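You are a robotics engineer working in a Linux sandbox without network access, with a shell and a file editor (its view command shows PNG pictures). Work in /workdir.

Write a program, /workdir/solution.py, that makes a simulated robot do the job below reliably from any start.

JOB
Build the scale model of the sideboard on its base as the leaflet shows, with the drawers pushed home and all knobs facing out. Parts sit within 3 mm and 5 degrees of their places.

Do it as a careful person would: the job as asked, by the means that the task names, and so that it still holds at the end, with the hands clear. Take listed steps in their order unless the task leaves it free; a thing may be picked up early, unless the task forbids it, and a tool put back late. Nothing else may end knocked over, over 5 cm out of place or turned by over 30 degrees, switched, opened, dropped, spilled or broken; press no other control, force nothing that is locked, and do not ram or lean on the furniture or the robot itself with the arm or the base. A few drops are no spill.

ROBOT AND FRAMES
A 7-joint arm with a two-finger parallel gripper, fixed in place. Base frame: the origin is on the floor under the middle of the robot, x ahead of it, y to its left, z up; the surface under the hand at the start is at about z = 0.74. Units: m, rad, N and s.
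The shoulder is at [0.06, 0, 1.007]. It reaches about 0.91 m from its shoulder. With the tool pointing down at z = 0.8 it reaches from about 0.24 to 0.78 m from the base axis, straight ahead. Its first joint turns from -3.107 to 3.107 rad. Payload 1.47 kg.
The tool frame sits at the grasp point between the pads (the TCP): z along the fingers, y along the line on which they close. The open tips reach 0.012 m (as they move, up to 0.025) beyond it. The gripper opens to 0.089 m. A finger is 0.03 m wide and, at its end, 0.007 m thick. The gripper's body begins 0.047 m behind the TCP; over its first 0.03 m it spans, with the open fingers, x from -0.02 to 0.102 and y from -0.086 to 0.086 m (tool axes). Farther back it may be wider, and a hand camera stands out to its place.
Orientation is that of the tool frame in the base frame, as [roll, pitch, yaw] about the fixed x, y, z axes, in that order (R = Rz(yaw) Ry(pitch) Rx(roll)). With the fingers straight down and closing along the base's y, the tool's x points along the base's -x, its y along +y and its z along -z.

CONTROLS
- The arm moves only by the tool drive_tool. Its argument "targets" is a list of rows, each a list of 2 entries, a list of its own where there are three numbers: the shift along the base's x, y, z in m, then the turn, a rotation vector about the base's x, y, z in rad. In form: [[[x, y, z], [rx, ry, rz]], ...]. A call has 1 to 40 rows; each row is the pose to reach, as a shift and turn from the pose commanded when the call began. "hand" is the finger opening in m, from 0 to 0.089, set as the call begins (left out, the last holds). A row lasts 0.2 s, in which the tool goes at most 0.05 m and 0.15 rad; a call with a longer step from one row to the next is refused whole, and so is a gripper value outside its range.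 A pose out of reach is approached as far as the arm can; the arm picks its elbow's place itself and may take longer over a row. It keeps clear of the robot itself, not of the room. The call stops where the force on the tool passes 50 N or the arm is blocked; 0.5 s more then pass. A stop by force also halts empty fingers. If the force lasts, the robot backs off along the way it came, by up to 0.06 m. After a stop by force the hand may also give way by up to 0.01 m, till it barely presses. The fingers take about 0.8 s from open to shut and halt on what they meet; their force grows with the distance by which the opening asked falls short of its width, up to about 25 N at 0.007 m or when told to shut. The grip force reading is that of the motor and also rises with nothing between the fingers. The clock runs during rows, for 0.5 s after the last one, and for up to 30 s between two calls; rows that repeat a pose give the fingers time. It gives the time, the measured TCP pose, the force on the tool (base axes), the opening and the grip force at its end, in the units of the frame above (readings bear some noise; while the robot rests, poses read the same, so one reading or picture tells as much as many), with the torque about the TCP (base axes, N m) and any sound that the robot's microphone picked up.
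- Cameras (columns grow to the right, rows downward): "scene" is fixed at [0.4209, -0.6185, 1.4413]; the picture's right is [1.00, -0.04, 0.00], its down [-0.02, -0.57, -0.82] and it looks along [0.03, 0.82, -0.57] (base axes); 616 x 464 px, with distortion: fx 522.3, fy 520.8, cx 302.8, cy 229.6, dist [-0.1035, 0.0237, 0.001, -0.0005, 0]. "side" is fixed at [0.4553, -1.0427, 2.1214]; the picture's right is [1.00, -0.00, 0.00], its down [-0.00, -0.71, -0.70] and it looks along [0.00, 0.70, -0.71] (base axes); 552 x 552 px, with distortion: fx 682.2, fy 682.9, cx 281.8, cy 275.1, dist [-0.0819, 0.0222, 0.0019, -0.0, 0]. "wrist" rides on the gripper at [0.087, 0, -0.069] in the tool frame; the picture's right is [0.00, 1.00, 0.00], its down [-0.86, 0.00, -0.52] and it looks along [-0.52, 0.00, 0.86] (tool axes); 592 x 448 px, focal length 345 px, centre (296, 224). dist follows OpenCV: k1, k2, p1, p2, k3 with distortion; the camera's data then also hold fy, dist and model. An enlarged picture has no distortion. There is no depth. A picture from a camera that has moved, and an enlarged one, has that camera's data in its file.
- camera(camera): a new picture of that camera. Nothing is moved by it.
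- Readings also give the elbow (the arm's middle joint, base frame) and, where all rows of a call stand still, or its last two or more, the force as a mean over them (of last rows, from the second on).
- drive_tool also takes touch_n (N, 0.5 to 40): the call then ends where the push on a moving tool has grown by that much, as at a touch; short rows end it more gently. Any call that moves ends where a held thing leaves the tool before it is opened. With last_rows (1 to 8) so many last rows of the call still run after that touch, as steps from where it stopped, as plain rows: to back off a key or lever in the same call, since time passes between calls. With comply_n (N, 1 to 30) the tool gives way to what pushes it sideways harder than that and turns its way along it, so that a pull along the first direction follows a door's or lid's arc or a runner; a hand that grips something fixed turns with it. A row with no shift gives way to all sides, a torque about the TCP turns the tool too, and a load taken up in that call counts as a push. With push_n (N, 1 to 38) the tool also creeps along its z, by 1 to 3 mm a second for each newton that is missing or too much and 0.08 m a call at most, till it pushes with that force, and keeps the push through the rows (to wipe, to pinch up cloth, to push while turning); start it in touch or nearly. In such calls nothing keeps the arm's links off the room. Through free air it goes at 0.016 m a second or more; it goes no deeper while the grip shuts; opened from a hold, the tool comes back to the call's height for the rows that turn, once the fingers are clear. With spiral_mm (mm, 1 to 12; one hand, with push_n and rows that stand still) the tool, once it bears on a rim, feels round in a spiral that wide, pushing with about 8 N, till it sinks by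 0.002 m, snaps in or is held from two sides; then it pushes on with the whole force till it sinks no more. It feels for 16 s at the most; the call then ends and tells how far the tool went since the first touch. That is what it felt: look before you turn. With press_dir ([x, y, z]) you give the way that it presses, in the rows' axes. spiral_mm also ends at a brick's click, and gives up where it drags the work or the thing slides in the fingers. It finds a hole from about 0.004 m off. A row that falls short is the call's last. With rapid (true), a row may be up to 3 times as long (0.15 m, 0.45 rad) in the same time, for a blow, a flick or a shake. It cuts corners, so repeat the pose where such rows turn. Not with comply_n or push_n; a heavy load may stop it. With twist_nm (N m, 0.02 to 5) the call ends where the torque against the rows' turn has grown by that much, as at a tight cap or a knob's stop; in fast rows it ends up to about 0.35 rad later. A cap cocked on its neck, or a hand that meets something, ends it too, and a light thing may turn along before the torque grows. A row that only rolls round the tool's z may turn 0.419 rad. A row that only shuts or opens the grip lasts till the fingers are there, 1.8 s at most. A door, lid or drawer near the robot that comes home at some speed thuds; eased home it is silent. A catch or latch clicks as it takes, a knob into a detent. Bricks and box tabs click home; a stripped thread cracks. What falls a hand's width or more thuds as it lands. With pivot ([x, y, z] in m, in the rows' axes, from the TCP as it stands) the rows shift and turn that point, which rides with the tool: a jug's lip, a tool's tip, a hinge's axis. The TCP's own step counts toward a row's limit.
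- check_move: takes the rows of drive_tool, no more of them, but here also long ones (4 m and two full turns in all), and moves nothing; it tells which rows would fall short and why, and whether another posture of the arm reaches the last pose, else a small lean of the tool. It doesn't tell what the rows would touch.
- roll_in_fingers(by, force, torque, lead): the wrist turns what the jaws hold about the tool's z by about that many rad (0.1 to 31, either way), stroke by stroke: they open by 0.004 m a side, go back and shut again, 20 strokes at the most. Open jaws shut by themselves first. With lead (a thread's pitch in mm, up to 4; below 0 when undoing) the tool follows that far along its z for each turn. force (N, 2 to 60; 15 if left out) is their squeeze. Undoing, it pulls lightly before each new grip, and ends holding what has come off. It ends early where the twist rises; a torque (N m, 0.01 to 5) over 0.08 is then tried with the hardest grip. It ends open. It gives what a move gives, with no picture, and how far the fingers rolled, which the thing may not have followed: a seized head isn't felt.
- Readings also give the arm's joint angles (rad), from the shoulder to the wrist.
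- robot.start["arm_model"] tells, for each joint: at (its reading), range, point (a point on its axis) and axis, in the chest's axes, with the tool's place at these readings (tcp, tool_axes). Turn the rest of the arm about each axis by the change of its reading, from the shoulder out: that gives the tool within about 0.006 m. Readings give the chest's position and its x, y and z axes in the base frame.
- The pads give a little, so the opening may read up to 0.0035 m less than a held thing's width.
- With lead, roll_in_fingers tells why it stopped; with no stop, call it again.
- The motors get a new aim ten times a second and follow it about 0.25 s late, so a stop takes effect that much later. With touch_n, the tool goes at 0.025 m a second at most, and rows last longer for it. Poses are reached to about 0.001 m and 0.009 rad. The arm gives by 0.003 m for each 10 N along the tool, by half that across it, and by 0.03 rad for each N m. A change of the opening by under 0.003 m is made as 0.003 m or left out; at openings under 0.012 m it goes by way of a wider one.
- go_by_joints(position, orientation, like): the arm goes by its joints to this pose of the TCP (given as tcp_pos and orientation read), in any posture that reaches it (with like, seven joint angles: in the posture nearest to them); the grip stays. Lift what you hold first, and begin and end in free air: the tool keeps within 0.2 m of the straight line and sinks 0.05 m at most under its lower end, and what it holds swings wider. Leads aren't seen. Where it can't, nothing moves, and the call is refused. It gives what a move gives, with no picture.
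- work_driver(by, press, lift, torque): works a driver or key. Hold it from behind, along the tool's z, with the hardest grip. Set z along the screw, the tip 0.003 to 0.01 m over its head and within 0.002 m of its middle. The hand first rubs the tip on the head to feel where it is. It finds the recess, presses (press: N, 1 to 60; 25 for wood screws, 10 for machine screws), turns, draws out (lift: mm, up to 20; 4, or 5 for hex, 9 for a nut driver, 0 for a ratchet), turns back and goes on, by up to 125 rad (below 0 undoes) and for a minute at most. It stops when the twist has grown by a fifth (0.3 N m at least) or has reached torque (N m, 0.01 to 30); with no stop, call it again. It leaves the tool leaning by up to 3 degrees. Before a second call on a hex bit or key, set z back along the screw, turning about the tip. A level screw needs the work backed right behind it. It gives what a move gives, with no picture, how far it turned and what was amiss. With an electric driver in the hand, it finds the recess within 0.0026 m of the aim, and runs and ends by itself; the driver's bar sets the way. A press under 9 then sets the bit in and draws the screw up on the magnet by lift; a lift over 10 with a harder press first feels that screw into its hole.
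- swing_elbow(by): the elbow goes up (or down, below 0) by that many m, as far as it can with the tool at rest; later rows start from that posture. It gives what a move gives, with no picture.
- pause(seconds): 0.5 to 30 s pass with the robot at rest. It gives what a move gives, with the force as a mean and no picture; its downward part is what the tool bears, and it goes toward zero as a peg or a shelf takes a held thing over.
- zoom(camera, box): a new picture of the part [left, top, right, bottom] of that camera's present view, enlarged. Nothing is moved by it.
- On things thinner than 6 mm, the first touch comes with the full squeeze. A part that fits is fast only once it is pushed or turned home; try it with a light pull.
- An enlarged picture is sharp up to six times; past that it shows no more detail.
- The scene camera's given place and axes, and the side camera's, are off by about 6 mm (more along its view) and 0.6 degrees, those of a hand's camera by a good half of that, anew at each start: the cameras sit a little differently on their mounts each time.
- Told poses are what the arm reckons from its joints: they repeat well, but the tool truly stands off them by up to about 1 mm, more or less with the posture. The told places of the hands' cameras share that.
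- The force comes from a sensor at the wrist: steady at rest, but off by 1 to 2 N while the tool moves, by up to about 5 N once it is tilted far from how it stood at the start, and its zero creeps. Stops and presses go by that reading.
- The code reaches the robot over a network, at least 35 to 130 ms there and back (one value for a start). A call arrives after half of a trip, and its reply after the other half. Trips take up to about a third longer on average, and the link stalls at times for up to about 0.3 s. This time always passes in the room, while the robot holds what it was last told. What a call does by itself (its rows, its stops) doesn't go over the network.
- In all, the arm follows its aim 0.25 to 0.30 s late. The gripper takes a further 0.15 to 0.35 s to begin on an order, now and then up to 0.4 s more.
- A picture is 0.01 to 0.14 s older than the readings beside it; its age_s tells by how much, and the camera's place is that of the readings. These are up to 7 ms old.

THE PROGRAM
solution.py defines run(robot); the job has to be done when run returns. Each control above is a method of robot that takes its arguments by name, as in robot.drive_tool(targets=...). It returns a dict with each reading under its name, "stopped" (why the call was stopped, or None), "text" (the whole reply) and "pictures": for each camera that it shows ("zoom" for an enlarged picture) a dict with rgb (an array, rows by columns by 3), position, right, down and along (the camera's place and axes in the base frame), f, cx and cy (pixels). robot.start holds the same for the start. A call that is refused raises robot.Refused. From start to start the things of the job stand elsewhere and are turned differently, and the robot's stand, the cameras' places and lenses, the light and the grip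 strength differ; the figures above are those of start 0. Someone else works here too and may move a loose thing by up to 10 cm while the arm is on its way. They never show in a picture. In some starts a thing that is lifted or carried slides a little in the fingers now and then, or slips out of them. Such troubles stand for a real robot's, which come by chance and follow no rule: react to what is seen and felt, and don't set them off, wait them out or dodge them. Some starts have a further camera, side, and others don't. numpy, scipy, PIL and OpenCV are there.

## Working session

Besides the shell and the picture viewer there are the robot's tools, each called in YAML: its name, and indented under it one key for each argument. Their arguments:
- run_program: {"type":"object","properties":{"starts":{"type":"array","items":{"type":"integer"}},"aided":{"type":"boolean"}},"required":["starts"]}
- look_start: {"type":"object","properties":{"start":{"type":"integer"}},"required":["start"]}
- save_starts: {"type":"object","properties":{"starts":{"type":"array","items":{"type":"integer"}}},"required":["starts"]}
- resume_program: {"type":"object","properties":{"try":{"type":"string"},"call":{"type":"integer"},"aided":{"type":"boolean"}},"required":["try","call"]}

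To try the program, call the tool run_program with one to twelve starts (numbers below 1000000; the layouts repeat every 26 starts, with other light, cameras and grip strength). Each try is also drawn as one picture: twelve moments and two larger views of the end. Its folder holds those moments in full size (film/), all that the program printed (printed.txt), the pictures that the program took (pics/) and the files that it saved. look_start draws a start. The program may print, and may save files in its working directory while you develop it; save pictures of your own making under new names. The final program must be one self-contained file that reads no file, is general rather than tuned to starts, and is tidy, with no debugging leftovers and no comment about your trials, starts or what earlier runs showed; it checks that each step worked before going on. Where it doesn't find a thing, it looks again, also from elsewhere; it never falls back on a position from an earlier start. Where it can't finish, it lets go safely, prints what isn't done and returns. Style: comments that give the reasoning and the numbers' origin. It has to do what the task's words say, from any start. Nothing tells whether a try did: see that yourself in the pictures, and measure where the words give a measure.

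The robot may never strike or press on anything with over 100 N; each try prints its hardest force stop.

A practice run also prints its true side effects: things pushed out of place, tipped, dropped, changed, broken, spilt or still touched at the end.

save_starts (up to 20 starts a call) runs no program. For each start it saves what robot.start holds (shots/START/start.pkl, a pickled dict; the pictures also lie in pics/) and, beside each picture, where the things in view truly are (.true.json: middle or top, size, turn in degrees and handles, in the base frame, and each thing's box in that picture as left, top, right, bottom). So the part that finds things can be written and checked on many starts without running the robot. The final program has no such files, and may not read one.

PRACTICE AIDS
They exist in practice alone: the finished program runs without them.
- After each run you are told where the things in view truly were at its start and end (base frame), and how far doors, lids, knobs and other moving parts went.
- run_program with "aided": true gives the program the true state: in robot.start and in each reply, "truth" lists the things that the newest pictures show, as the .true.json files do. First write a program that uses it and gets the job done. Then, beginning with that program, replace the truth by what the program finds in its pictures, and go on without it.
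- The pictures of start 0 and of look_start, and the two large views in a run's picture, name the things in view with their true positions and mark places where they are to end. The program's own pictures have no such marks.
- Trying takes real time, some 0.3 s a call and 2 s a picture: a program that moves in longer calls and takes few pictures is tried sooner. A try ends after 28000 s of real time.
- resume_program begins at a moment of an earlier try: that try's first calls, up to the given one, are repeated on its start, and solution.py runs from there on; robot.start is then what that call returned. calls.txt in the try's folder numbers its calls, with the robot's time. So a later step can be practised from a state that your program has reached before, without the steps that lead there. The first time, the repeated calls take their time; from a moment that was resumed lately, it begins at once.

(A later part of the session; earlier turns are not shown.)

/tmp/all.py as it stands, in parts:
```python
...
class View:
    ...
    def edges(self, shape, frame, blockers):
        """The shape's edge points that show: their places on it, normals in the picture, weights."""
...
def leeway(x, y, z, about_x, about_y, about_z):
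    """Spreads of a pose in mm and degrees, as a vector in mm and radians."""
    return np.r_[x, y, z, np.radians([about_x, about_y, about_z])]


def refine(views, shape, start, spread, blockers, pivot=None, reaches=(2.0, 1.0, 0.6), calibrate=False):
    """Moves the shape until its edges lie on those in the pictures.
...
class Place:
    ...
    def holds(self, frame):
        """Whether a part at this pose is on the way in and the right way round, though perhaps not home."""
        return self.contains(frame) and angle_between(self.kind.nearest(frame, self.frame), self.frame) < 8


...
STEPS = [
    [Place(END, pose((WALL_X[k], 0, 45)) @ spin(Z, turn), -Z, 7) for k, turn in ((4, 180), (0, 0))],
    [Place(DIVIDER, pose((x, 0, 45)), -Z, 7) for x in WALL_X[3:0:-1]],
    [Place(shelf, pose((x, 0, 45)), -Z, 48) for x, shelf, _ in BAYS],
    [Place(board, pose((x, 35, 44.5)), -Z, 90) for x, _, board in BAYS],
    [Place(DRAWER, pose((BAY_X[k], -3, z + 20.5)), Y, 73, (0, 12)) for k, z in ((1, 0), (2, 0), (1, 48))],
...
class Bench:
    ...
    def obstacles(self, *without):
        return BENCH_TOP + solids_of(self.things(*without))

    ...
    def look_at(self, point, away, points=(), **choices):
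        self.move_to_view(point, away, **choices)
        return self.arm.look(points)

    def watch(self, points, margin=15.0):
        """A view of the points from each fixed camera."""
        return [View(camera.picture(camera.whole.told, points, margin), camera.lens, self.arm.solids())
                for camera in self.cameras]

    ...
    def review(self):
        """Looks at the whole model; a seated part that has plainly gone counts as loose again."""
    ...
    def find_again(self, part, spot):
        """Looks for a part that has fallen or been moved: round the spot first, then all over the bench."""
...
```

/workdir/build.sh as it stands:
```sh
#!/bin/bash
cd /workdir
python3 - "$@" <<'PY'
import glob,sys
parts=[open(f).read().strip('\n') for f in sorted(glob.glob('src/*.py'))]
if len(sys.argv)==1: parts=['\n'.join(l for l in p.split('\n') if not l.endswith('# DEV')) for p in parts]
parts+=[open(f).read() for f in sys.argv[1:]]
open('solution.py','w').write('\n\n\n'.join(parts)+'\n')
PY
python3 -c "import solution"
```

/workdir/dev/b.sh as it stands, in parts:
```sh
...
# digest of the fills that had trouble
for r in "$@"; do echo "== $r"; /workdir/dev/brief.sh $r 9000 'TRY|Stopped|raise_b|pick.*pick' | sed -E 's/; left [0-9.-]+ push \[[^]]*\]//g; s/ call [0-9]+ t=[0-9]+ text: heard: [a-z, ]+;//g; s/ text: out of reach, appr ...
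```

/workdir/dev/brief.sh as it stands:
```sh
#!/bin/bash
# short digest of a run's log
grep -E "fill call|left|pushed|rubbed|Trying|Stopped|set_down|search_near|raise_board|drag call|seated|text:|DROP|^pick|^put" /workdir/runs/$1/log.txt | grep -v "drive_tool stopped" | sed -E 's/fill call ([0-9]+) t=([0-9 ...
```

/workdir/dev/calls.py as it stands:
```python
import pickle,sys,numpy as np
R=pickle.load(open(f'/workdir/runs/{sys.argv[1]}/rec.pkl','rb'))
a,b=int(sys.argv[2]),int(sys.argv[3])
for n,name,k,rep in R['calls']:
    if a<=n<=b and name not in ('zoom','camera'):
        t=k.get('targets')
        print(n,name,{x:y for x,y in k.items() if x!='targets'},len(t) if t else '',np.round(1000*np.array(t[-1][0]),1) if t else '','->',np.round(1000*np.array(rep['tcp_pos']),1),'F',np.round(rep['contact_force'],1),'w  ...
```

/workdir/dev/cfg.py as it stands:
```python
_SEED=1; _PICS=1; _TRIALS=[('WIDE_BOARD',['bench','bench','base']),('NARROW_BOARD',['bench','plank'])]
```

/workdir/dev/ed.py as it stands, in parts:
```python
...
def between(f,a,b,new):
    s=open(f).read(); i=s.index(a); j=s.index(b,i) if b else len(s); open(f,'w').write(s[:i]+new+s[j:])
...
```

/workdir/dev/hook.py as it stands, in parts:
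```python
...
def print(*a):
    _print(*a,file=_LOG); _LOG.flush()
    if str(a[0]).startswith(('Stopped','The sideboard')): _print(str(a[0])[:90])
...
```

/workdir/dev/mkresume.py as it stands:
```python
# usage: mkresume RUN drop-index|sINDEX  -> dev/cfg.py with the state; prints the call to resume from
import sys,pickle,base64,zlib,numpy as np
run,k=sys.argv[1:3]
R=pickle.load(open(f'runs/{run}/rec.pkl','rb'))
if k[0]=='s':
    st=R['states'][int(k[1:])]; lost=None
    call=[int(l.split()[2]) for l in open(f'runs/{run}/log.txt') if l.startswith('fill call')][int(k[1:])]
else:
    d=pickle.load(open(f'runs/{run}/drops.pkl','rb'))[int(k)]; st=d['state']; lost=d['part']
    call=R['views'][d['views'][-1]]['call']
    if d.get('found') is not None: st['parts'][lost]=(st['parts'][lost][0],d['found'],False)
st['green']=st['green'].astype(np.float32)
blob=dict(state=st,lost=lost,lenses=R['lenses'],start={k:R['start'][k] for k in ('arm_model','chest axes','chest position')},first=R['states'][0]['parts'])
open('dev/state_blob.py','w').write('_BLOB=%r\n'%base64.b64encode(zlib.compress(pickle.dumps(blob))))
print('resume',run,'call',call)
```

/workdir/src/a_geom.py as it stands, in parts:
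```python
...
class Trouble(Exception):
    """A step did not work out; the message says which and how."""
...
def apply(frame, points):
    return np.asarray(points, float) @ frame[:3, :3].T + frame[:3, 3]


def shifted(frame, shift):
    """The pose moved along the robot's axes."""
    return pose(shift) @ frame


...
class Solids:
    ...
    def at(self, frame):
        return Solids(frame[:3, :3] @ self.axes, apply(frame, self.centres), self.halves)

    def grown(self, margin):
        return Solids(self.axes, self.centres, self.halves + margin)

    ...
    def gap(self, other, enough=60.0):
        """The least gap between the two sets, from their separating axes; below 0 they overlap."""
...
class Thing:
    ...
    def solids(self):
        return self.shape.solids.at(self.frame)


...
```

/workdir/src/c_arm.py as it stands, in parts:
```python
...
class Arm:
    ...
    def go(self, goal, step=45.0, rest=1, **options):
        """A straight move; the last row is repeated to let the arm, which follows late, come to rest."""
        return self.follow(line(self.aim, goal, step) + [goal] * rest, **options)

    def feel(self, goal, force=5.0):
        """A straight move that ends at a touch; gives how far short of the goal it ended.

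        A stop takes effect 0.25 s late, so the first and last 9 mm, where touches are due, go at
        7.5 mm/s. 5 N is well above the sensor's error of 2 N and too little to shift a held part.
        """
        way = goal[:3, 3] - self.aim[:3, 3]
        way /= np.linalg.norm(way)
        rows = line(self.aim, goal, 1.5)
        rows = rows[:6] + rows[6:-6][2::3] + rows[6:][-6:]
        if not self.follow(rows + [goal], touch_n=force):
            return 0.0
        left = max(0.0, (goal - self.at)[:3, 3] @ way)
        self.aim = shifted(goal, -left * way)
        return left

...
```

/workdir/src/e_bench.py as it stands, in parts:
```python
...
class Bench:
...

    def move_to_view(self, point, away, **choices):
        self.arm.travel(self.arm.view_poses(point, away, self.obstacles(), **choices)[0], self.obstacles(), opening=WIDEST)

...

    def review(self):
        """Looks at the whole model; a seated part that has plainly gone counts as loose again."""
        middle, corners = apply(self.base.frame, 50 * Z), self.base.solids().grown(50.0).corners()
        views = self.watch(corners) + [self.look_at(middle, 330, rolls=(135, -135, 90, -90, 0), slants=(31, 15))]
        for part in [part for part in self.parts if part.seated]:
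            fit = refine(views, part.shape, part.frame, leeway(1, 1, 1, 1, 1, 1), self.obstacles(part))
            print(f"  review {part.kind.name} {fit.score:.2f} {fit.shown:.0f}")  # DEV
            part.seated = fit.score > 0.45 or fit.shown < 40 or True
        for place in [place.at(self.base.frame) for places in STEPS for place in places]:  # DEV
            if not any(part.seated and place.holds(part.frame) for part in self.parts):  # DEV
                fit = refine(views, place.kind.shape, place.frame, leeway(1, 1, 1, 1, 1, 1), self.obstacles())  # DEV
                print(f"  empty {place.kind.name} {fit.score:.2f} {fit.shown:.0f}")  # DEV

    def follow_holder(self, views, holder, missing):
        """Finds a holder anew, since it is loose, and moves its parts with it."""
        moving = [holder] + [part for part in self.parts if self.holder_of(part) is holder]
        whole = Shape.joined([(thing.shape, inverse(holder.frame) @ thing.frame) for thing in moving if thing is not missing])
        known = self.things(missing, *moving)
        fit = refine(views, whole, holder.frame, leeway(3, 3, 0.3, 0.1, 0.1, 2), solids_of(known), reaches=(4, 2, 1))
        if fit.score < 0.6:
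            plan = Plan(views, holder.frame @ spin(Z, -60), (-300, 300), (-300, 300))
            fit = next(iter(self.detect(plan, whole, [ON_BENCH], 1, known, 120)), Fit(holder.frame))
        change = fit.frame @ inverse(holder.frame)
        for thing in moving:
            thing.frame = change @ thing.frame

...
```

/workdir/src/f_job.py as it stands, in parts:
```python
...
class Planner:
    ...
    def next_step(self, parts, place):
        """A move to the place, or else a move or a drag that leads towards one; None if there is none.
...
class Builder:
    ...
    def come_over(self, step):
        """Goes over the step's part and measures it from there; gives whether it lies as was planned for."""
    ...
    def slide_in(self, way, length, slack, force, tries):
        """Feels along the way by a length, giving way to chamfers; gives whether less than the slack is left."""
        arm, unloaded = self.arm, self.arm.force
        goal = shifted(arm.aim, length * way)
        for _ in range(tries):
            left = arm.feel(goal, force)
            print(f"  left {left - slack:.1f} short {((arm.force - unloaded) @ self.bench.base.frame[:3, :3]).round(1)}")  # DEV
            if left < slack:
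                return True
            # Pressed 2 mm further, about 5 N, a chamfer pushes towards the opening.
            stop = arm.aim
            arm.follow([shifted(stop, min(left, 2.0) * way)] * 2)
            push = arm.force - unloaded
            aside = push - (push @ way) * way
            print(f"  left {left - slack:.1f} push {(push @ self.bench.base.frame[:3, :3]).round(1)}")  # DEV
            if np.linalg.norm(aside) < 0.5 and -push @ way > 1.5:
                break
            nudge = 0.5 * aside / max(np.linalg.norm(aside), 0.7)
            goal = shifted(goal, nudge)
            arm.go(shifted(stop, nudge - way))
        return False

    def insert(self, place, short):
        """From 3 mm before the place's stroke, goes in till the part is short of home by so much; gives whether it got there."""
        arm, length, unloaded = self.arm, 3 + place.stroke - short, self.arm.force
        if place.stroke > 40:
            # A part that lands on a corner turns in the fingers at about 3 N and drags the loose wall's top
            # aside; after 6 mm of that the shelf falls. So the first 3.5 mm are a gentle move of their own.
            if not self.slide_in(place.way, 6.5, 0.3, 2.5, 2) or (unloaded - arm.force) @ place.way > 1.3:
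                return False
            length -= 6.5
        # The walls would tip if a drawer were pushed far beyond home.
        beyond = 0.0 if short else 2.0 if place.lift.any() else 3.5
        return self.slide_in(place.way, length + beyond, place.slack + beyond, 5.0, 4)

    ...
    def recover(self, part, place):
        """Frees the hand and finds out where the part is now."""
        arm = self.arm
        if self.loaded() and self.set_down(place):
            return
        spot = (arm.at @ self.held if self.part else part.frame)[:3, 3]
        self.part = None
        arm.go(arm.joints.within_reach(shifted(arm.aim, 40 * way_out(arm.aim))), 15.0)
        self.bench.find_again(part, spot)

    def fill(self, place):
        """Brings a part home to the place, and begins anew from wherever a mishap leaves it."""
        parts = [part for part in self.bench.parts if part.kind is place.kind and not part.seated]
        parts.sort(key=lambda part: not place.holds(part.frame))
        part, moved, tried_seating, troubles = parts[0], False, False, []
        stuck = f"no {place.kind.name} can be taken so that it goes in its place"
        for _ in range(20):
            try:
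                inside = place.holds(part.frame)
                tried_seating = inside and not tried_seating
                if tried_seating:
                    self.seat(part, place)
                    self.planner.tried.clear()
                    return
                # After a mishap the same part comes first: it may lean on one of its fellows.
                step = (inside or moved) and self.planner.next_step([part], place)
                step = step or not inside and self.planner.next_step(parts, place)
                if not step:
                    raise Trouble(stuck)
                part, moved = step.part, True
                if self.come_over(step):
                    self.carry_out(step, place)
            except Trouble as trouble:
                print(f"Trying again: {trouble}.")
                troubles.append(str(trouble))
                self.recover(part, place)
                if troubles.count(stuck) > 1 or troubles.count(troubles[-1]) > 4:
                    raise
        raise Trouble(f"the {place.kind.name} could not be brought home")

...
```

```bash
cd /workdir && cat > /tmp/e.py <<'E'
from dev.ed import *
sub(F,'''            if np.linalg.norm(aside) < 0.5 and -push @ way > 1.5:
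                break
            nudge = 0.5 * aside / max(np.linalg.norm(aside), 0.7)
            goal = shifted(goal, nudge)
            arm.go(shifted(stop, nudge - way))
''','''            if np.linalg.norm(aside) < 0.4 and -push @ way > 1.5:
                break
            nudge = 0.5 * aside / max(np.linalg.norm(aside), 0.7)
            goal = shifted(goal, nudge)
            arm.go(shifted(stop, nudge - way) if -push @ way > 1.0 else shifted(arm.aim, nudge))
''')
sub(F,"6.5, 0.3, 2.5, 2)","6.5, 0.3, 2.5, 3)")
sub(C,"        way /= np.linalg.norm(way)\n        rows = line","        way /= np.linalg.norm(way) + 1e-9\n        rows = line")
sub(E_,"fit.score > 0.45 or fit.shown < 40 or True","fit.score > 0.6 or fit.shown < 30")
between(E_,"        for place in [place.at(self.base.frame) for places in STEPS","\n    def follow_holder","")
sub(E_,"            part.seated = fit","            # Parts in place score 0.7 and more; empty places get up to 0.6 from their neighbours' edges.\n            part.seated = fit")
E
PYTHONPATH=. python3 /tmp/e.py; grep -nE "^fill call|search_near|Trying|drag call|Stopped" runs/035_start111/log.txt | tail -22 | cut -c1-210
```

```text
364:fill call 382 t=589 cpu=79: ===== drawer lens (-0.2 1.2 8.1 | -0.2 -0.1 0.3)
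423:fill call 445 t=687 cpu=89: ===== drawer lens (-0.2 1.2 8.1 | -0.2 -0.1 0.3)
458:fill call 485 t=755 cpu=94: ===== door lens (-0.2 1.2 8.1 | -0.2 -0.1 0.3)
522:fill call 548 t=841 cpu=99: ===== door lens (-0.2 1.2 8.1 | -0.2 -0.1 0.3)
543:fill call 570 t=873 cpu=101: ===== top plank lens (-0.2 1.2 8.1 | -0.2 -0.1 0.3)
563:fill call 596 t=910 cpu=104: ===== top plank lens (-0.2 1.2 8.1 | -0.2 -0.1 0.3)
565:drag call 600 t=922 cpu=109: top plank by [-32. -30.   0.] turn 0 tool [ 27. 409. 775. -73.   0.  -0.]
570:Trying again: the top plank is not where it was.
574:  search_near pics [259, 260, 261, 262, 263, 264, 265, 266, 267, 268] True (444.5 177.4 752.6 | 158.0 -59.8 -4.6) cpu=153
576:drag call 633 t=1010 cpu=158: top plank by [-32. -32.  -0.] turn 0 tool [  25.  423.  787. -156.   14.    6.]
581:Trying again: the top plank is not where it was.
585:  search_near pics [273, 274, 275, 276, 277, 278, 279, 280, 281, 282] False (412.7 145.6 745.5 | -168.3 63.7 0.0) cpu=206
591:  search_near pics [296, 297, 298, 299, 300, 301, 302, 303, 304, 305] False (392.1 158.6 746.8 | 0.7 0.1 -37.2) cpu=268
596:  search_near pics [319, 320, 321, 322, 323, 324, 325, 326, 327, 328] False (392.2 158.8 747.1 | 1.6 -0.9 -37.1) cpu=335
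602:  search_near pics [342, 343, 344, 345, 346, 347, 348, 349, 350, 351] False (392.2 158.8 747.1 | 1.6 -0.9 -37.1) cpu=395
603:fill call 789 t=1381 cpu=395: ===== top plank lens (-0.2 1.2 8.1 | -0.2 -0.1 0.3)
607:Trying again: the top plank is not where it was.
611:  search_near pics [354, 355, 356, 357, 358, 359, 360, 361, 362, 363] False (392.2 158.8 747.1 | 1.6 -0.9 -37.1) cpu=442
618:  search_near pics [377, 378, 379, 380, 381, 382, 383, 384, 385, 386] False (392.1 158.5 746.0 | 1.2 -0.4 -37.2) cpu=505
623:  search_near pics [400, 401, 402, 403, 404, 405, 406, 407, 408, 409] False (392.4 158.5 747.4 | 1.8 -1.0 -37.1) cpu=570
629:  search_near pics [423, 424, 425, 426, 427, 428, 429, 430, 431, 432] False (392.4 158.5 747.4 | 1.8 -1.0 -37.1) cpu=634
630:Stopped: the top plank is lost. Not in place: top plank.
```

```bash
cd /workdir && sed -n 563,574p runs/035_start111/log.txt | cut -c1-200; dev/py dev/calls.py 035_start111 594 610; dev/py dev/mkresume.py 035_start111 s21; ./build.sh dev/hook.py dev/state_blob.py dev/resume.py
```

```text
fill call 596 t=910 cpu=104: ===== top plank lens (-0.2 1.2 8.1 | -0.2 -0.1 0.3)
    #382 come_over locate PLANK pics [255, 256] score 0.93 shown 44 d=(1.2 -0.7 -0.0 | 0.0 0.1 0.0)
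drag call 600 t=922 cpu=109: top plank by [-32. -30.   0.] turn 0 tool [ 27. 409. 775. -73.   0.  -0.]
      call 602 t=925 drive_tool stopped: stopped in row 7: the force on the tool changed by as much as was asked; the commanded pose now lies on the row's line, as far along as the tool got F=[-0.3, 0
    #383 come_over locate PLANK pics [257, 258] score 0.45 shown 87 d=(-1.0 8.0 -0.0 | -0.0 0.0 4.0)
    #384 come_over locate PLANK pics [257, 258] score 0.47 shown 87 d=(-1.1 8.0 -0.3 | -0.3 0.1 4.1)
    #385 come_over locate PLANK pics [257, 258] score 0.66 shown 87 d=(-3.2 6.3 -0.2 | -0.0 -0.1 8.6)
Trying again: the top plank is not where it was.
find_again call 611 t=942 cpu=110: top plank at (391.2 157.5 745.5 | 0.0 0.0 -45.2) spot [391. 157. 746.]
    #386 recognise refine PLANK pics [266, 267, 268] score 0.21 shown 784 d=(-0.1 0.1 0.7 | 0.1 -0.2 -0.1)
  recognised [(0.21, 785, [391.0, 158.0, 746.0]), (0.94, 1445, [444.0, 177.0, 753.0]), (0.93, 1445, [444.0, 177.0, 753.0]), (0.93, 1445, [444.0, 177.0, 753.0])]
  search_near pics [259, 260, 261, 262, 263, 264, 265, 266, 267, 268] True (444.5 177.4 752.6 | 158.0 -59.8 -4.6) cpu=153
597 drive_tool {'hand': 0.0} 10 [  -5.6 -168.6  -45.3] -> [529.7  82.1 884.5] F [0.  0.2 1. ] w 0.0 g 22.4 
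599 drive_tool {'hand': 0.0} 9 [-105.5  106.9  -69.8] -> [424.4 188.5 814.6] F [0.2 0.1 0.9] w 0.0 g 22.3 
601 drive_tool {} 2 [  0.2  -0.9 -34. ] -> [424.  187.5 780.5] F [-0.4 -0.1  0.7] w 0.0 g 23.2 
602 drive_tool {'touch_n': 4.0} 7 [ 0.  0. -9.] -> [424.8 188.1 775.3] F [-0.3  0.1  1.2] w 0.0 g 23.2 stopped in row 7: the force on the tool changed by
603 drive_tool {'push_n': 6.0, 'press_dir': [0, 0, -1]} 12 [-32.2 -30.5   0. ] -> [394.5 159.  775.2] F [1.7 2.9 6.3] w 0.0 g 23.0 
604 drive_tool {} 2 [ 0.  0. 25.] -> [392.1 157.3 797.7] F [-0.1  0.2  0.8] w 0.0 g 22.6 
605 drive_tool {'hand': 0.0536} 25 [-97.6  98.   79.6] -> [294.3 255.2 877.4] F [-0.4  0.3  0.4] w 53.1 g 0.0 
606 drive_tool {'hand': 0.0536} 4 [-10.3   6.6   0. ] -> [284.6 262.3 877.5] F [0.1 0.  0.5] w 53.1 g 0.0 
608 drive_tool {'hand': 0.0536} 9 [ 107.5 -105.4  -67.5] -> [392.4 156.4 809.5] F [0.1 0.2 1.1] w 53.1 g 0.1 Traceback (most recent call last):
  File "/workdir/dev/mkresume.py", line 6, in <module>
    st=R['states'][int(k[1:])]; lost=None
       ~~~~~~~~~~~^^^^^^^^^^^^
IndexError: list index out of range
```

```bash
cd /workdir && dev/py dev/mkresume.py 035_start111 s20; ./build.sh dev/hook.py dev/state_blob.py dev/resume.py; dev/py -m dev.rec 035_start111 255 256 257 258
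```

```text
resume 035_start111 call 789
```

View /workdir/v/a.png

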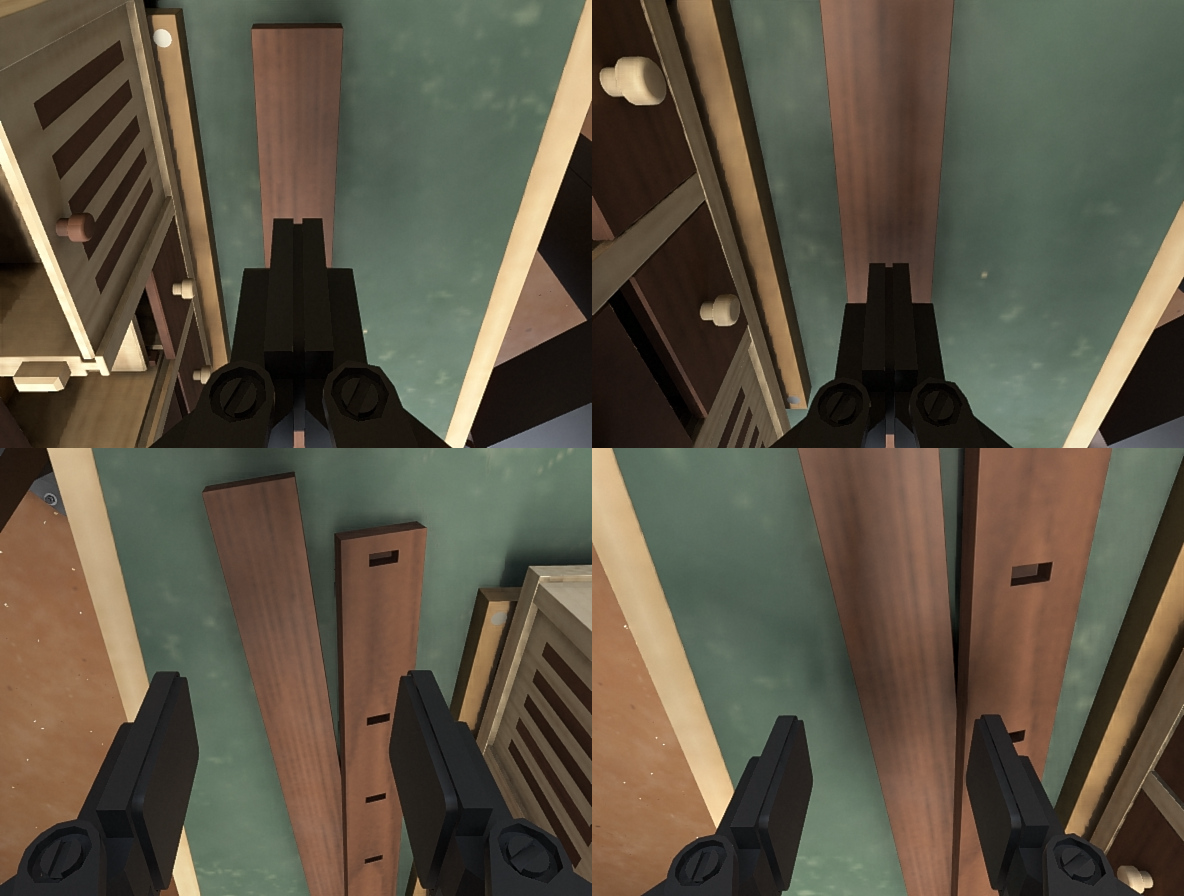

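resume_program:
  try: "035_start111"
  call: 604

```text
start 111: the program ran to its end; ended at 2415 s after 636 calls; force stops 0; side effects: none; picture: runs/037_start111/film.png
truly, at the start (base frame, m): model end middle [0.121, 0.438, 0.8], turned -50.0 degrees; model divider middle [0.092, 0.473, 0.8], turned -50.0 degrees; model divider middle [0.151, 0.402, 0.8], turned -50.0 degrees; model divider middle [0.21, 0.332, 0.8], turned -50.0 degrees; model end middle [0.181, 0.367, 0.8], turned 130.0 degrees; wide model shelf middle [0.268, 0.524, 0.761], turned -22.0 degrees; wide model backboard middle [0.712, 0.015, 0.793], turned -41.0 degrees; narrow model shelf middle [0.369, 0.484, 0.761], turned -22.0 degrees; narrow model backboard middle [0.663, -0.042, 0.793], turned -41.0 degrees; narrow model shelf middle [0.405, 0.572, 0.761], turned -22.0 degrees; narrow model backboard middle [0.687, -0.013, 0.793], turned -41.0 degrees; wide model shelf middle [0.304, 0.613, 0.761], turned -22.0 degrees; wide model backboard middle [0.737, 0.044, 0.793], turned -41.0 degrees; model drawer middle [0.744, -0.22, 0.76], turned -116.0 degrees; model drawer middle [0.824, -0.09, 0.76], turned -50.0 degrees; model drawer middle [0.879, 0.041, 0.76], turned 85.0 degrees
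truly, at the end (base frame, m): model end middle [0.399, 0.359, 0.817], turned -45.0 degrees; model divider middle [0.469, 0.288, 0.817], turned -45.0 degrees; model divider middle [0.52, 0.237, 0.817], turned -45.0 degrees; model divider middle [0.571, 0.186, 0.817], turned -45.0 degrees; model end middle [0.642, 0.115, 0.817], turned 135.0 degrees; wide model backboard middle [0.458, 0.349, 0.817], turned -45.0 degrees; narrow model backboard middle [0.52, 0.287, 0.817], turned -45.0 degrees; narrow model shelf middle [0.546, 0.212, 0.817], turned -45.0 degrees; narrow model backboard middle [0.571, 0.236, 0.817], turned -45.0 degrees; wide model shelf middle [0.607, 0.15, 0.817], turned -45.0 degrees; wide model backboard middle [0.632, 0.175, 0.817], turned -45.0 degrees; model drawer middle [0.489, 0.257, 0.792], turned -45.0 degrees; model drawer middle [0.539, 0.206, 0.792], turned -44.0 degrees; model drawer middle [0.488, 0.257, 0.84], turned -44.0 degrees; striped model door middle [0.406, 0.297, 0.817], turned -45.0 degrees; striped model door middle [0.58, 0.123, 0.817], turned -45.0 degrees
The sideboard is built.
end t=2415 cpu=738
```

```bash
cd /workdir && dev/brief.sh 037_start111 3000 | sed -E 's/ call [0-9]+ t=[0-9]+ text: heard: [a-z, ]+;//g'; grep -E "review top|Leaving" runs/037_start111/log.txt
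```

```text
;[4] top plank:;pick@12 tilt 1 cost 1.00 w 42 d 6;TRY: the fingers met something on their way to the top plank.; found@7 True 444.4 177.3 752.6 ;drag@37 top plank by [-32. -32. -0.] turn 0;TRY: the top plank is not where it was.; found@21 True 496.7 62.6 756.9 ;TRY: the top plank is not where it was.; found@35 False 488.9 72.7 756.7 ; found@58 True 392.4 159.5 746.7 ;TRY: the top plank is not where it was.; found@70 False 392.4 159.5 746.7 ; found@93 False 393.0 159.2 745.5 ; found@116 False 393.0 159.2 746.7 ; found@139 True 392.4 159.4 746.6 ;TRY: the top plank is not where it was.; found@151 False 392.4 159.4 746.6 ; found@174 False 392.9 159.3 745.7 ; found@197 False 393.2 159.5 747.0 ; found@220 False 393.2 159.5 747.0 
[452] top plank:;seat 1.0 0.23/289 proud 6.0;seat 0.9 0.23/561 proud 5.6;seat 0.8 0.23/843 proud 10.6;TRY: the top plank is not in its place.; found@242 True 432.6 149.7 756.7 ;pick@491 tilt 0 cost 0.00 w 42 d 9;put;TRY: the top plank is another way round than it seemed.;set_down@500 ;put; found@262 True 427.9 156.9 756.8 ;pick@530 tilt 180 cost 3.50 w 42 d 9;put; left 0.0 short [-0.1 -0.2 1.7]; left 0.0 push [ 0.3 -1.1 6.4]; left 0.0 short [0. 0. 1.3]; left 0.0 push [ 0.5 -1.2 6.2]; left -0.1 short [-0.1 0. 1.3];pick@561 tilt 91 cost 1.50 w 42 d 9;put; left -1.9 short [-0.3 0. 1.3];seat 0.4 0.90/196 proud 0.2;seat 0.4 0.90/461 proud 0.2;seat 0.3 0.91/735 proud 0.2
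[594] top plank:;pick@598 tilt 0 cost 1.00 w 42 d 6;put; left -1.2 short [-0.2 0.1 0.3]; pushed 0.1 True;seat 0.1 0.87/216 proud -0.3;seat 0.5 0.85/394 proud -0.0;seat 0.5 0.85/625 proud -0.0;
Leaving this place for now: the top plank is lost.
  review top plank 0.24 243
  review top plank 0.93 184
  review top plank 0.88 231
```

View /workdir/runs/037_start111/film.png

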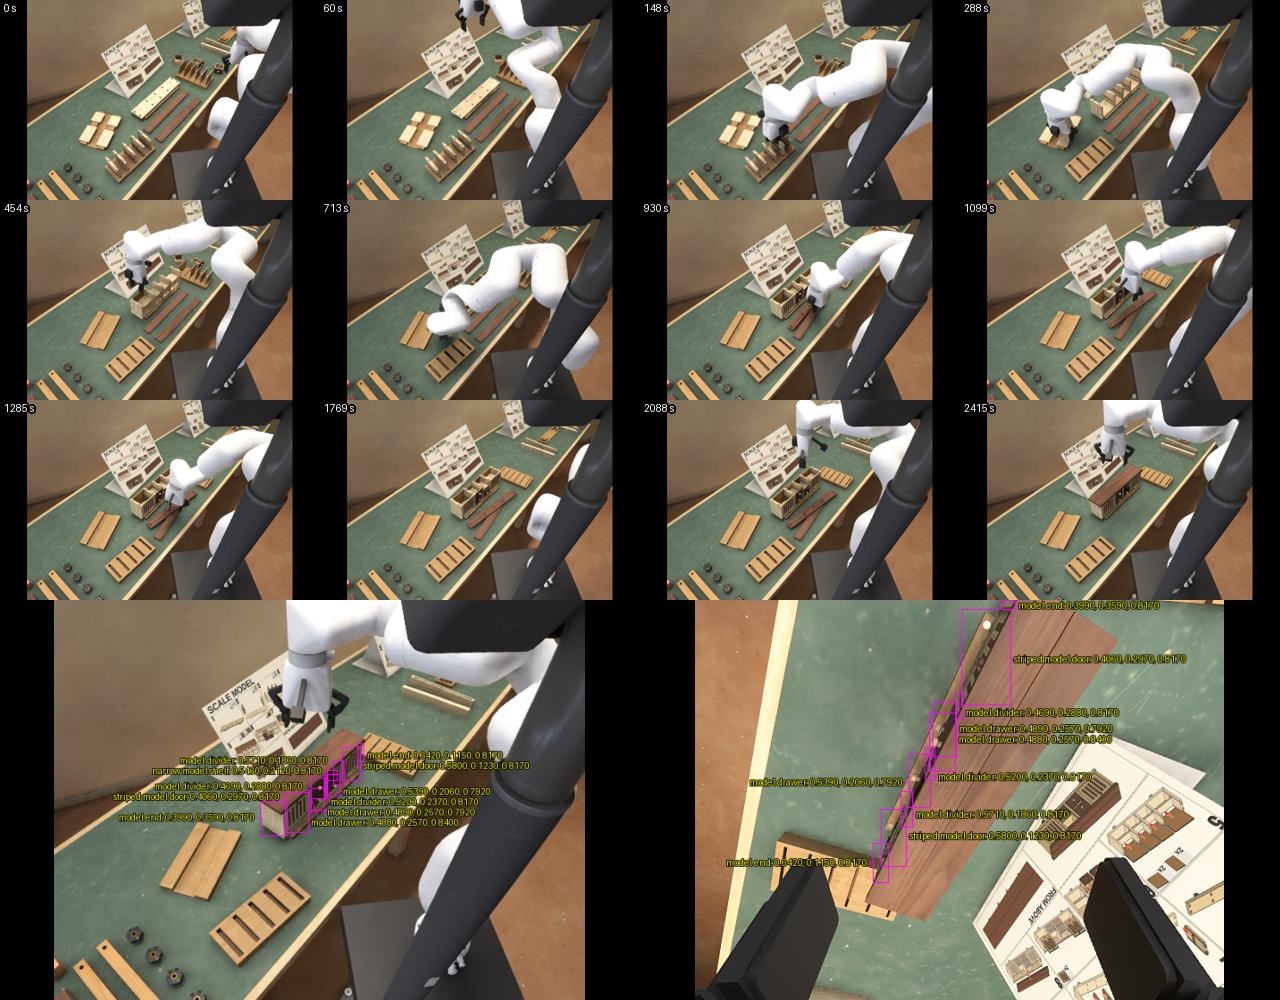

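```bash
cd /workdir && cat > /tmp/e.py <<'E'
from dev.ed import *
between(E_,'    def review(self):','    def follow_holder','''    def review(self):
        """Looks at the whole model; gives whether all that was seated is still there. What has gone counts as loose."""
        middle, corners = apply(self.base.frame, 50 * Z), self.base.solids().grown(50.0).corners()
        views = self.watch(corners) + [self.look_at(middle, 330, rolls=(135, -135, 90, -90, 0), slants=(31, 15))]
        seated = [part for part in self.parts if part.seated]
        for part in seated:
            fit = refine(views, part.shape, part.frame, leeway(1, 1, 1, 1, 1, 1), self.obstacles(part))
            print(f"  review {part.kind.name} {fit.score:.2f} {fit.shown:.0f}")  # DEV
            # Parts in place score 0.7 and more; empty places get up to 0.6 from their neighbours' edges.
            part.seated = fit.score > 0.6 or fit.shown < 30
        return all(part.seated for part in seated)

''')
sub(E_,'''    def move_to_view(''','''    def at_hand(self, kind):
        """The loose parts of a kind, without those that another lies on."""
        loose = [part for part in self.parts if part.kind is kind and not part.seated]
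        return [part for part in loose if all(
            part.shape.solids.at(shifted(part.frame, 6 * Z)).gap(other.solids()) > min(0, part.solids().gap(other.solids())) - 2
            for other in loose if other is not part)] or loose

    def move_to_view(''')
sub(F,'''        self.bench.find_again(part, spot)

''','''        self.bench.find_again(part, spot)
        if not self.bench.review():
            raise Trouble("a part that was seated has gone")

''')
sub(F,'''        parts = [part for part in self.bench.parts if part.kind is place.kind and not part.seated]
        parts.sort(key=lambda part: not place.holds(part.frame))
        part, moved, tried_seating, troubles = parts[0], False, False, []
''','''        part = max(self.bench.at_hand(place.kind), key=lambda part: place.holds(part.frame))
        tried_seating, troubles = False, []
''')
sub(F,'''                # After a mishap the same part comes first: it may lean on one of its fellows.
                step = (inside or moved) and self.planner.next_step([part], place)
                step = step or not inside and self.planner.next_step(parts, place)
                if not step:
                    raise Trouble(stuck)
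                part, moved = step.part, True
                if self.come_over(step):
''','''                step = self.planner.next_step([part], place) if inside else self.choose(place)
                if not step:
                    raise Trouble(stuck)
                part = step.part
                if self.come_over(step):
''')
sub(F,'''    def fill(self, place):''','''    def choose(self, place):
        """The next step towards filling the place. Parts that have strayed come first: they may lean on their fellows."""
        parts = self.bench.at_hand(place.kind)
        for group in [[part] for part in parts if part.strayed] + [[part for part in parts if not part.strayed]]:
            step = group and self.planner.next_step(group, place)
            if step:
                return step
        return None

    def fill(self, place):''')
E
PYTHONPATH=. python3 /tmp/e.py; sed -n '/    def fill(self/,/    def unfilled/p' src/f_job.py
```

```text
    def fill(self, place):
        """Brings a part home to the place, and begins anew from wherever a mishap leaves it."""
        part = max(self.bench.at_hand(place.kind), key=lambda part: place.holds(part.frame))
        tried_seating, troubles = False, []
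        stuck = f"no {place.kind.name} can be taken so that it goes in its place"
        for _ in range(20):
            try:
                inside = place.holds(part.frame)
                tried_seating = inside and not tried_seating
                if tried_seating:
                    self.seat(part, place)
                    self.planner.tried.clear()
                    return
                step = self.planner.next_step([part], place) if inside else self.choose(place)
                if not step:
                    raise Trouble(stuck)
                part = step.part
                if self.come_over(step):
                    self.carry_out(step, place)
            except Trouble as trouble:
                print(f"Trying again: {trouble}.")
                troubles.append(str(trouble))
                self.recover(part, place)
                if troubles.count(stuck) > 1 or troubles.count(troubles[-1]) > 4:
                    raise
        raise Trouble(f"the {place.kind.name} could not be brought home")

    def unfilled(self, steps):
```

```bash
cd /workdir && cp dev/cfg.py dev/cfg_exp3.py; echo "_SEED=1; _ROWS=10; _LAST='door'; _ODDS=dict(backboard=0.5,door=0.6)" > dev/cfg.py; ./build.sh dev/hook.py dev/cfg.py dev/drop.py
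```

```text
(no output)
```

run_program:
  starts: [134,135,136,137,138,140]

```text
start 134: the program ran to its end; ended at 3486 s after 1631 calls; force stops 0; side effects: none; picture: runs/038_start134/film.png
truly, at the start (base frame, m): model end middle [0.127, 0.43, 0.8], turned -40.0 degrees; model divider middle [0.092, 0.459, 0.8], turned -40.0 degrees; model divider middle [0.163, 0.4, 0.8], turned -40.0 degrees; model divider middle [0.233, 0.341, 0.8], turned -40.0 degrees; model end middle [0.198, 0.37, 0.8], turned 140.0 degrees; wide model shelf middle [0.263, 0.561, 0.761], turned -38.0 degrees; wide model backboard middle [0.723, 0.036, 0.793], turned -42.0 degrees; narrow model shelf middle [0.349, 0.494, 0.761], turned -38.0 degrees; narrow model backboard middle [0.672, -0.021, 0.793], turned -42.0 degrees; narrow model shelf middle [0.408, 0.57, 0.761], turned -38.0 degrees; narrow model backboard middle [0.698, 0.007, 0.793], turned -42.0 degrees; wide model shelf middle [0.323, 0.637, 0.761], turned -38.0 degrees; wide model backboard middle [0.748, 0.064, 0.793], turned -42.0 degrees; model drawer middle [0.845, -0.051, 0.76], turned 55.0 degrees; model drawer middle [0.713, -0.213, 0.76], turned -38.0 degrees; model drawer middle [0.755, 0.207, 0.76], turned 167.0 degrees
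truly, at the end (base frame, m): model end middle [0.398, 0.358, 0.817], turned -45.0 degrees; model divider middle [0.571, 0.186, 0.817], turned -45.0 degrees; model divider middle [0.52, 0.237, 0.817], turned -45.0 degrees; model divider middle [0.469, 0.288, 0.817], turned -45.0 degrees; model end middle [0.642, 0.115, 0.817], turned 135.0 degrees; wide model shelf middle [0.433, 0.324, 0.817], turned -45.0 degrees; wide model backboard middle [0.458, 0.349, 0.817], turned -45.0 degrees; narrow model shelf middle [0.495, 0.262, 0.817], turned -45.0 degrees; narrow model backboard middle [0.604, 0.151, 0.846], turned -14.0 degrees; narrow model shelf middle [0.546, 0.212, 0.817], turned -45.0 degrees; narrow model backboard middle [0.698, 0.007, 0.793], turned -42.0 degrees; wide model shelf middle [0.608, 0.15, 0.817], turned -45.0 degrees; wide model backboard middle [0.632, 0.175, 0.817], turned -45.0 degrees; model drawer middle [0.845, -0.051, 0.76], turned 55.0 degrees; model drawer middle [0.713, -0.213, 0.76], turned -38.0 degrees; model drawer middle [0.755, 0.207, 0.76], turned 167.0 degrees
Stopped: step 5 of the leaflet cannot be finished. Not in place: wide shelf, narrow backbo
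end t=3486 cpu=1466

start 135: the program ran to its end; ended at 1395 s after 735 calls; force stops 0; side effects: none; picture: runs/038_start135/film.png
truly, at the start (base frame, m): model end middle [0.352, 0.428, 0.8], turned -82.0 degrees; model divider middle [0.346, 0.473, 0.8], turned -82.0 degrees; model divider middle [0.359, 0.382, 0.8], turned -82.0 degrees; model divider middle [0.371, 0.291, 0.8], turned -82.0 degrees; model end middle [0.365, 0.336, 0.8], turned 98.0 degrees; wide model shelf middle [0.48, 0.398, 0.761], turned -93.0 degrees; wide model backboard middle [0.425, -0.283, 0.793], turned -79.0 degrees; narrow model shelf middle [0.475, 0.29, 0.761], turned -93.0 degrees; narrow model backboard middle [0.351, -0.298, 0.793], turned -79.0 degrees; narrow model shelf middle [0.571, 0.285, 0.761], turned -93.0 degrees; narrow model backboard middle [0.388, -0.291, 0.793], turned -79.0 degrees; wide model shelf middle [0.575, 0.394, 0.761], turned -93.0 degrees; wide model backboard middle [0.463, -0.276, 0.793], turned -79.0 degrees; model drawer middle [0.53, -0.424, 0.76], turned -94.0 degrees; model drawer middle [0.694, -0.338, 0.76], turned 175.0 degrees; model drawer middle [0.324, -0.47, 0.76], turned 15.0 degrees
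truly, at the end (base frame, m): model end middle [0.485, -0.172, 0.817], turned 90.0 degrees; model divider middle [0.485, -0.072, 0.817], turned 90.0 degrees; model divider middle [0.485, 0.0, 0.817], turned -90.0 degrees; model divider middle [0.485, 0.072, 0.817], turned -90.0 degrees; model end middle [0.485, 0.172, 0.817], turned -90.0 degrees; wide model shelf middle [0.486, 0.122, 0.817], turned -90.0 degrees; wide model backboard middle [0.52, 0.123, 0.817], turned 90.0 degrees; narrow model shelf middle [0.485, 0.036, 0.817], turned -90.0 degrees; narrow model backboard middle [0.384, -0.217, 0.763], turned -78.0 degrees; narrow model shelf middle [0.485, -0.036, 0.817], turned -90.0 degrees; narrow model backboard middle [0.52, 0.036, 0.817], turned -90.0 degrees; wide model shelf middle [0.485, -0.123, 0.817], turned -90.0 degrees; wide model backboard middle [0.52, -0.123, 0.817], turned -90.0 degrees; model drawer middle [0.53, -0.424, 0.76], turned -94.0 degrees; model drawer middle [0.694, -0.338, 0.76], turned 175.0 degrees; model drawer middle [0.324, -0.47, 0.76], turned 15.0 degrees
Stopped: step 5 of the leaflet cannot be finished. Not in place: narrow backboard, drawer,
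end t=1395 cpu=477

start 136: the program ran to its end; ended at 2415 s after 1031 calls; force stops 0; side effects: none; picture: runs/038_start136/film.png
truly, at the start (base frame, m): model end middle [0.023, 0.517, 0.8], turned -38.0 degrees; model divider middle [-0.013, 0.545, 0.8], turned -38.0 degrees; model divider middle [0.059, 0.488, 0.8], turned -38.0 degrees; model divider middle [0.131, 0.431, 0.8], turned -38.0 degrees; model end middle [0.096, 0.46, 0.8], turned 142.0 degrees; wide model shelf middle [0.145, 0.632, 0.761], turned -50.0 degrees; wide model backboard middle [0.619, 0.16, 0.793], turned -49.0 degrees; narrow model shelf middle [0.216, 0.548, 0.761], turned -50.0 degrees; narrow model backboard middle [0.562, 0.109, 0.793], turned -49.0 degrees; narrow model shelf middle [0.289, 0.61, 0.761], turned -50.0 degrees; narrow model backboard middle [0.59, 0.134, 0.793], turned -49.0 degrees; wide model shelf middle [0.219, 0.694, 0.761], turned -50.0 degrees; wide model backboard middle [0.647, 0.185, 0.793], turned -49.0 degrees; model drawer middle [0.904, 0.144, 0.76], turned -4.0 degrees; model drawer middle [0.501, -0.045, 0.76], turned 61.0 degrees; model drawer middle [0.601, 0.334, 0.76], turned -132.0 degrees
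truly, at the end (base frame, m): model end middle [0.292, 0.464, 0.817], turned -45.0 degrees; model divider middle [0.465, 0.292, 0.817], turned -45.0 degrees; model divider middle [0.414, 0.343, 0.817], turned -45.0 degrees; model divider middle [0.363, 0.394, 0.817], turned -45.0 degrees; model end middle [0.535, 0.221, 0.817], turned 135.0 degrees; wide model shelf middle [0.327, 0.43, 0.817], turned -45.0 degrees; wide model backboard middle [0.652, 0.344, 0.742], turned -50.0 degrees; narrow model shelf middle [0.388, 0.368, 0.817], turned -45.0 degrees; narrow model backboard middle [0.413, 0.393, 0.817], turned 135.0 degrees; narrow model shelf middle [0.44, 0.317, 0.817], turned -45.0 degrees; narrow model backboard middle [0.464, 0.343, 0.817], turned 135.0 degrees; wide model shelf middle [0.501, 0.256, 0.817], turned -45.0 degrees; wide model backboard middle [0.351, 0.455, 0.817], turned 135.0 degrees; model drawer middle [0.904, 0.144, 0.76], turned -4.0 degrees; model drawer middle [0.501, -0.045, 0.76], turned 61.0 degrees; model drawer middle [0.56, 0.384, 0.76], turned -140.0 degrees
Stopped: step 5 of the leaflet cannot be finished. Not in place: wide backboard, drawer, d
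end t=2415 cpu=972

start 137: the program ran to its end; ended at 1231 s after 641 calls; force stops 0; side effects: none; picture: runs/038_start137/film.png
truly, at the start (base frame, m): model end middle [0.121, 0.438, 0.8], turned -50.0 degrees; model divider middle [0.092, 0.473, 0.8], turned -50.0 degrees; model divider middle [0.151, 0.402, 0.8], turned -50.0 degrees; model divider middle [0.21, 0.332, 0.8], turned -50.0 degrees; model end middle [0.181, 0.367, 0.8], turned 130.0 degrees; wide model shelf middle [0.268, 0.524, 0.761], turned -22.0 degrees; wide model backboard middle [0.712, 0.015, 0.793], turned -41.0 degrees; narrow model shelf middle [0.369, 0.484, 0.761], turned -22.0 degrees; narrow model backboard middle [0.663, -0.042, 0.793], turned -41.0 degrees; narrow model shelf middle [0.405, 0.572, 0.761], turned -22.0 degrees; narrow model backboard middle [0.687, -0.013, 0.793], turned -41.0 degrees; wide model shelf middle [0.304, 0.613, 0.761], turned -22.0 degrees; wide model backboard middle [0.737, 0.044, 0.793], turned -41.0 degrees; model drawer middle [0.744, -0.22, 0.76], turned -116.0 degrees; model drawer middle [0.824, -0.09, 0.76], turned -50.0 degrees; model drawer middle [0.879, 0.041, 0.76], turned 85.0 degrees
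truly, at the end (base frame, m): model end middle [0.398, 0.358, 0.817], turned -45.0 degrees; model divider middle [0.469, 0.288, 0.817], turned -45.0 degrees; model divider middle [0.52, 0.237, 0.817], turned -45.0 degrees; model divider middle [0.571, 0.186, 0.817], turned -45.0 degrees; model end middle [0.641, 0.115, 0.817], turned 135.0 degrees; wide model shelf middle [0.433, 0.323, 0.817], turned -46.0 degrees; wide model backboard middle [0.778, 0.077, 0.756], turned 139.0 degrees; narrow model shelf middle [0.494, 0.262, 0.817], turned -45.0 degrees; narrow model backboard middle [0.519, 0.287, 0.817], turned -45.0 degrees; narrow model shelf middle [0.545, 0.212, 0.817], turned -45.0 degrees; narrow model backboard middle [0.57, 0.236, 0.817], turned -45.0 degrees; wide model shelf middle [0.607, 0.15, 0.817], turned -45.0 degrees; wide model backboard middle [0.458, 0.349, 0.817], turned -45.0 degrees; model drawer middle [0.744, -0.22, 0.76], turned -116.0 degrees; model drawer middle [0.824, -0.09, 0.76], turned -50.0 degrees; model drawer middle [0.88, 0.041, 0.76], turned 84.0 degrees
Stopped: step 5 of the leaflet cannot be finished. Not in place: wide backboard, drawer, d
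end t=1231 cpu=442

start 138: the program ran to its end; ended at 2479 s after 1137 calls; force stops 0; side effects: none; picture: runs/038_start138/film.png
truly, at the start (base frame, m): model end middle [0.089, 0.427, 0.8], turned -39.0 degrees; model divider middle [0.054, 0.455, 0.8], turned -39.0 degrees; model divider middle [0.126, 0.398, 0.8], turned -39.0 degrees; model divider middle [0.197, 0.34, 0.8], turned -39.0 degrees; model end middle [0.162, 0.369, 0.8], turned 141.0 degrees; wide model shelf middle [0.218, 0.552, 0.761], turned -17.0 degrees; wide model backboard middle [0.711, 0.104, 0.793], turned -50.0 degrees; narrow model shelf middle [0.322, 0.52, 0.761], turned -17.0 degrees; narrow model backboard middle [0.653, 0.055, 0.793], turned -50.0 degrees; narrow model shelf middle [0.349, 0.612, 0.761], turned -17.0 degrees; narrow model backboard middle [0.682, 0.079, 0.793], turned -50.0 degrees; wide model shelf middle [0.245, 0.644, 0.761], turned -17.0 degrees; wide model backboard middle [0.74, 0.129, 0.793], turned -50.0 degrees; model drawer middle [0.838, -0.148, 0.76], turned -49.0 degrees; model drawer middle [0.654, -0.128, 0.76], turned -53.0 degrees; model drawer middle [0.919, 0.13, 0.76], turned -98.0 degrees
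truly, at the end (base frame, m): model end middle [0.363, 0.394, 0.817], turned -45.0 degrees; model divider middle [0.536, 0.222, 0.817], turned -45.0 degrees; model divider middle [0.485, 0.273, 0.817], turned -45.0 degrees; model divider middle [0.434, 0.323, 0.817], turned -45.0 degrees; model end middle [0.606, 0.151, 0.817], turned 135.0 degrees; wide model shelf middle [0.398, 0.36, 0.817], turned -45.0 degrees; wide model backboard middle [0.596, 0.21, 0.817], turned 135.0 degrees; narrow model shelf middle [0.46, 0.298, 0.817], turned -45.0 degrees; narrow model backboard middle [0.535, 0.272, 0.817], turned -45.0 degrees; narrow model shelf middle [0.51, 0.247, 0.817], turned -45.0 degrees; narrow model backboard middle [0.484, 0.323, 0.817], turned 135.0 degrees; wide model shelf middle [0.572, 0.186, 0.817], turned -45.0 degrees; wide model backboard middle [0.423, 0.384, 0.817], turned -45.0 degrees; model drawer middle [0.504, 0.241, 0.792], turned -45.0 degrees; model drawer middle [0.454, 0.292, 0.792], turned -45.0 degrees; model drawer middle [0.453, 0.292, 0.84], turned -45.0 degrees
Stopped: step 7 of the leaflet cannot be finished. Not in place: door, top plank, top plan
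end t=2479 cpu=1136

start 140: the program ran to its end; ended at 4750 s after 1439 calls; force stops 0; side effects: none; picture: runs/038_start140/film.png
truly, at the start (base frame, m): model end middle [0.043, 0.585, 0.8], turned -61.0 degrees; model divider middle [0.021, 0.625, 0.8], turned -61.0 degrees; model divider middle [0.065, 0.545, 0.8], turned -61.0 degrees; model divider middle [0.11, 0.464, 0.8], turned -61.0 degrees; model end middle [0.088, 0.504, 0.8], turned 119.0 degrees; wide model shelf middle [0.118, 0.705, 0.761], turned -41.0 degrees; wide model backboard middle [0.613, 0.155, 0.793], turned -56.0 degrees; narrow model shelf middle [0.2, 0.633, 0.761], turned -41.0 degrees; narrow model backboard middle [0.55, 0.112, 0.793], turned -56.0 degrees; narrow model shelf middle [0.263, 0.705, 0.761], turned -41.0 degrees; narrow model backboard middle [0.582, 0.133, 0.793], turned -56.0 degrees; wide model shelf middle [0.181, 0.777, 0.761], turned -41.0 degrees; wide model backboard middle [0.644, 0.176, 0.793], turned -56.0 degrees; model drawer middle [0.698, -0.002, 0.76], turned 132.0 degrees; model drawer middle [0.79, 0.084, 0.76], turned 44.0 degrees; model drawer middle [0.801, 0.342, 0.76], turned -92.0 degrees
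truly, at the end (base frame, m): model end middle [0.292, 0.535, 0.817], turned -45.0 degrees; model divider middle [0.363, 0.465, 0.817], turned -45.0 degrees; model divider middle [0.414, 0.414, 0.817], turned -45.0 degrees; model divider middle [0.465, 0.363, 0.817], turned -45.0 degrees; model end middle [0.535, 0.292, 0.817], turned 135.0 degrees; wide model shelf middle [0.327, 0.501, 0.817], turned -45.0 degrees; wide model backboard middle [0.526, 0.352, 0.817], turned 135.0 degrees; narrow model shelf middle [0.388, 0.439, 0.817], turned -45.0 degrees; narrow model backboard middle [0.674, 0.2, 0.76], turned -83.0 degrees; narrow model shelf middle [0.439, 0.388, 0.817], turned -46.0 degrees; narrow model backboard middle [0.476, 0.208, 0.753], turned 135.0 degrees; wide model shelf middle [0.501, 0.327, 0.817], turned -45.0 degrees; wide model backboard middle [0.352, 0.526, 0.817], turned 135.0 degrees; model drawer middle [0.698, -0.002, 0.76], turned 132.0 degrees; model drawer middle [0.79, 0.084, 0.76], turned 44.0 degrees; model drawer middle [0.801, 0.342, 0.76], turned -92.0 degrees
Stopped: step 5 of the leaflet cannot be finished. Not in place: narrow backboard, narrow 
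end t=4750 cpu=2692
```

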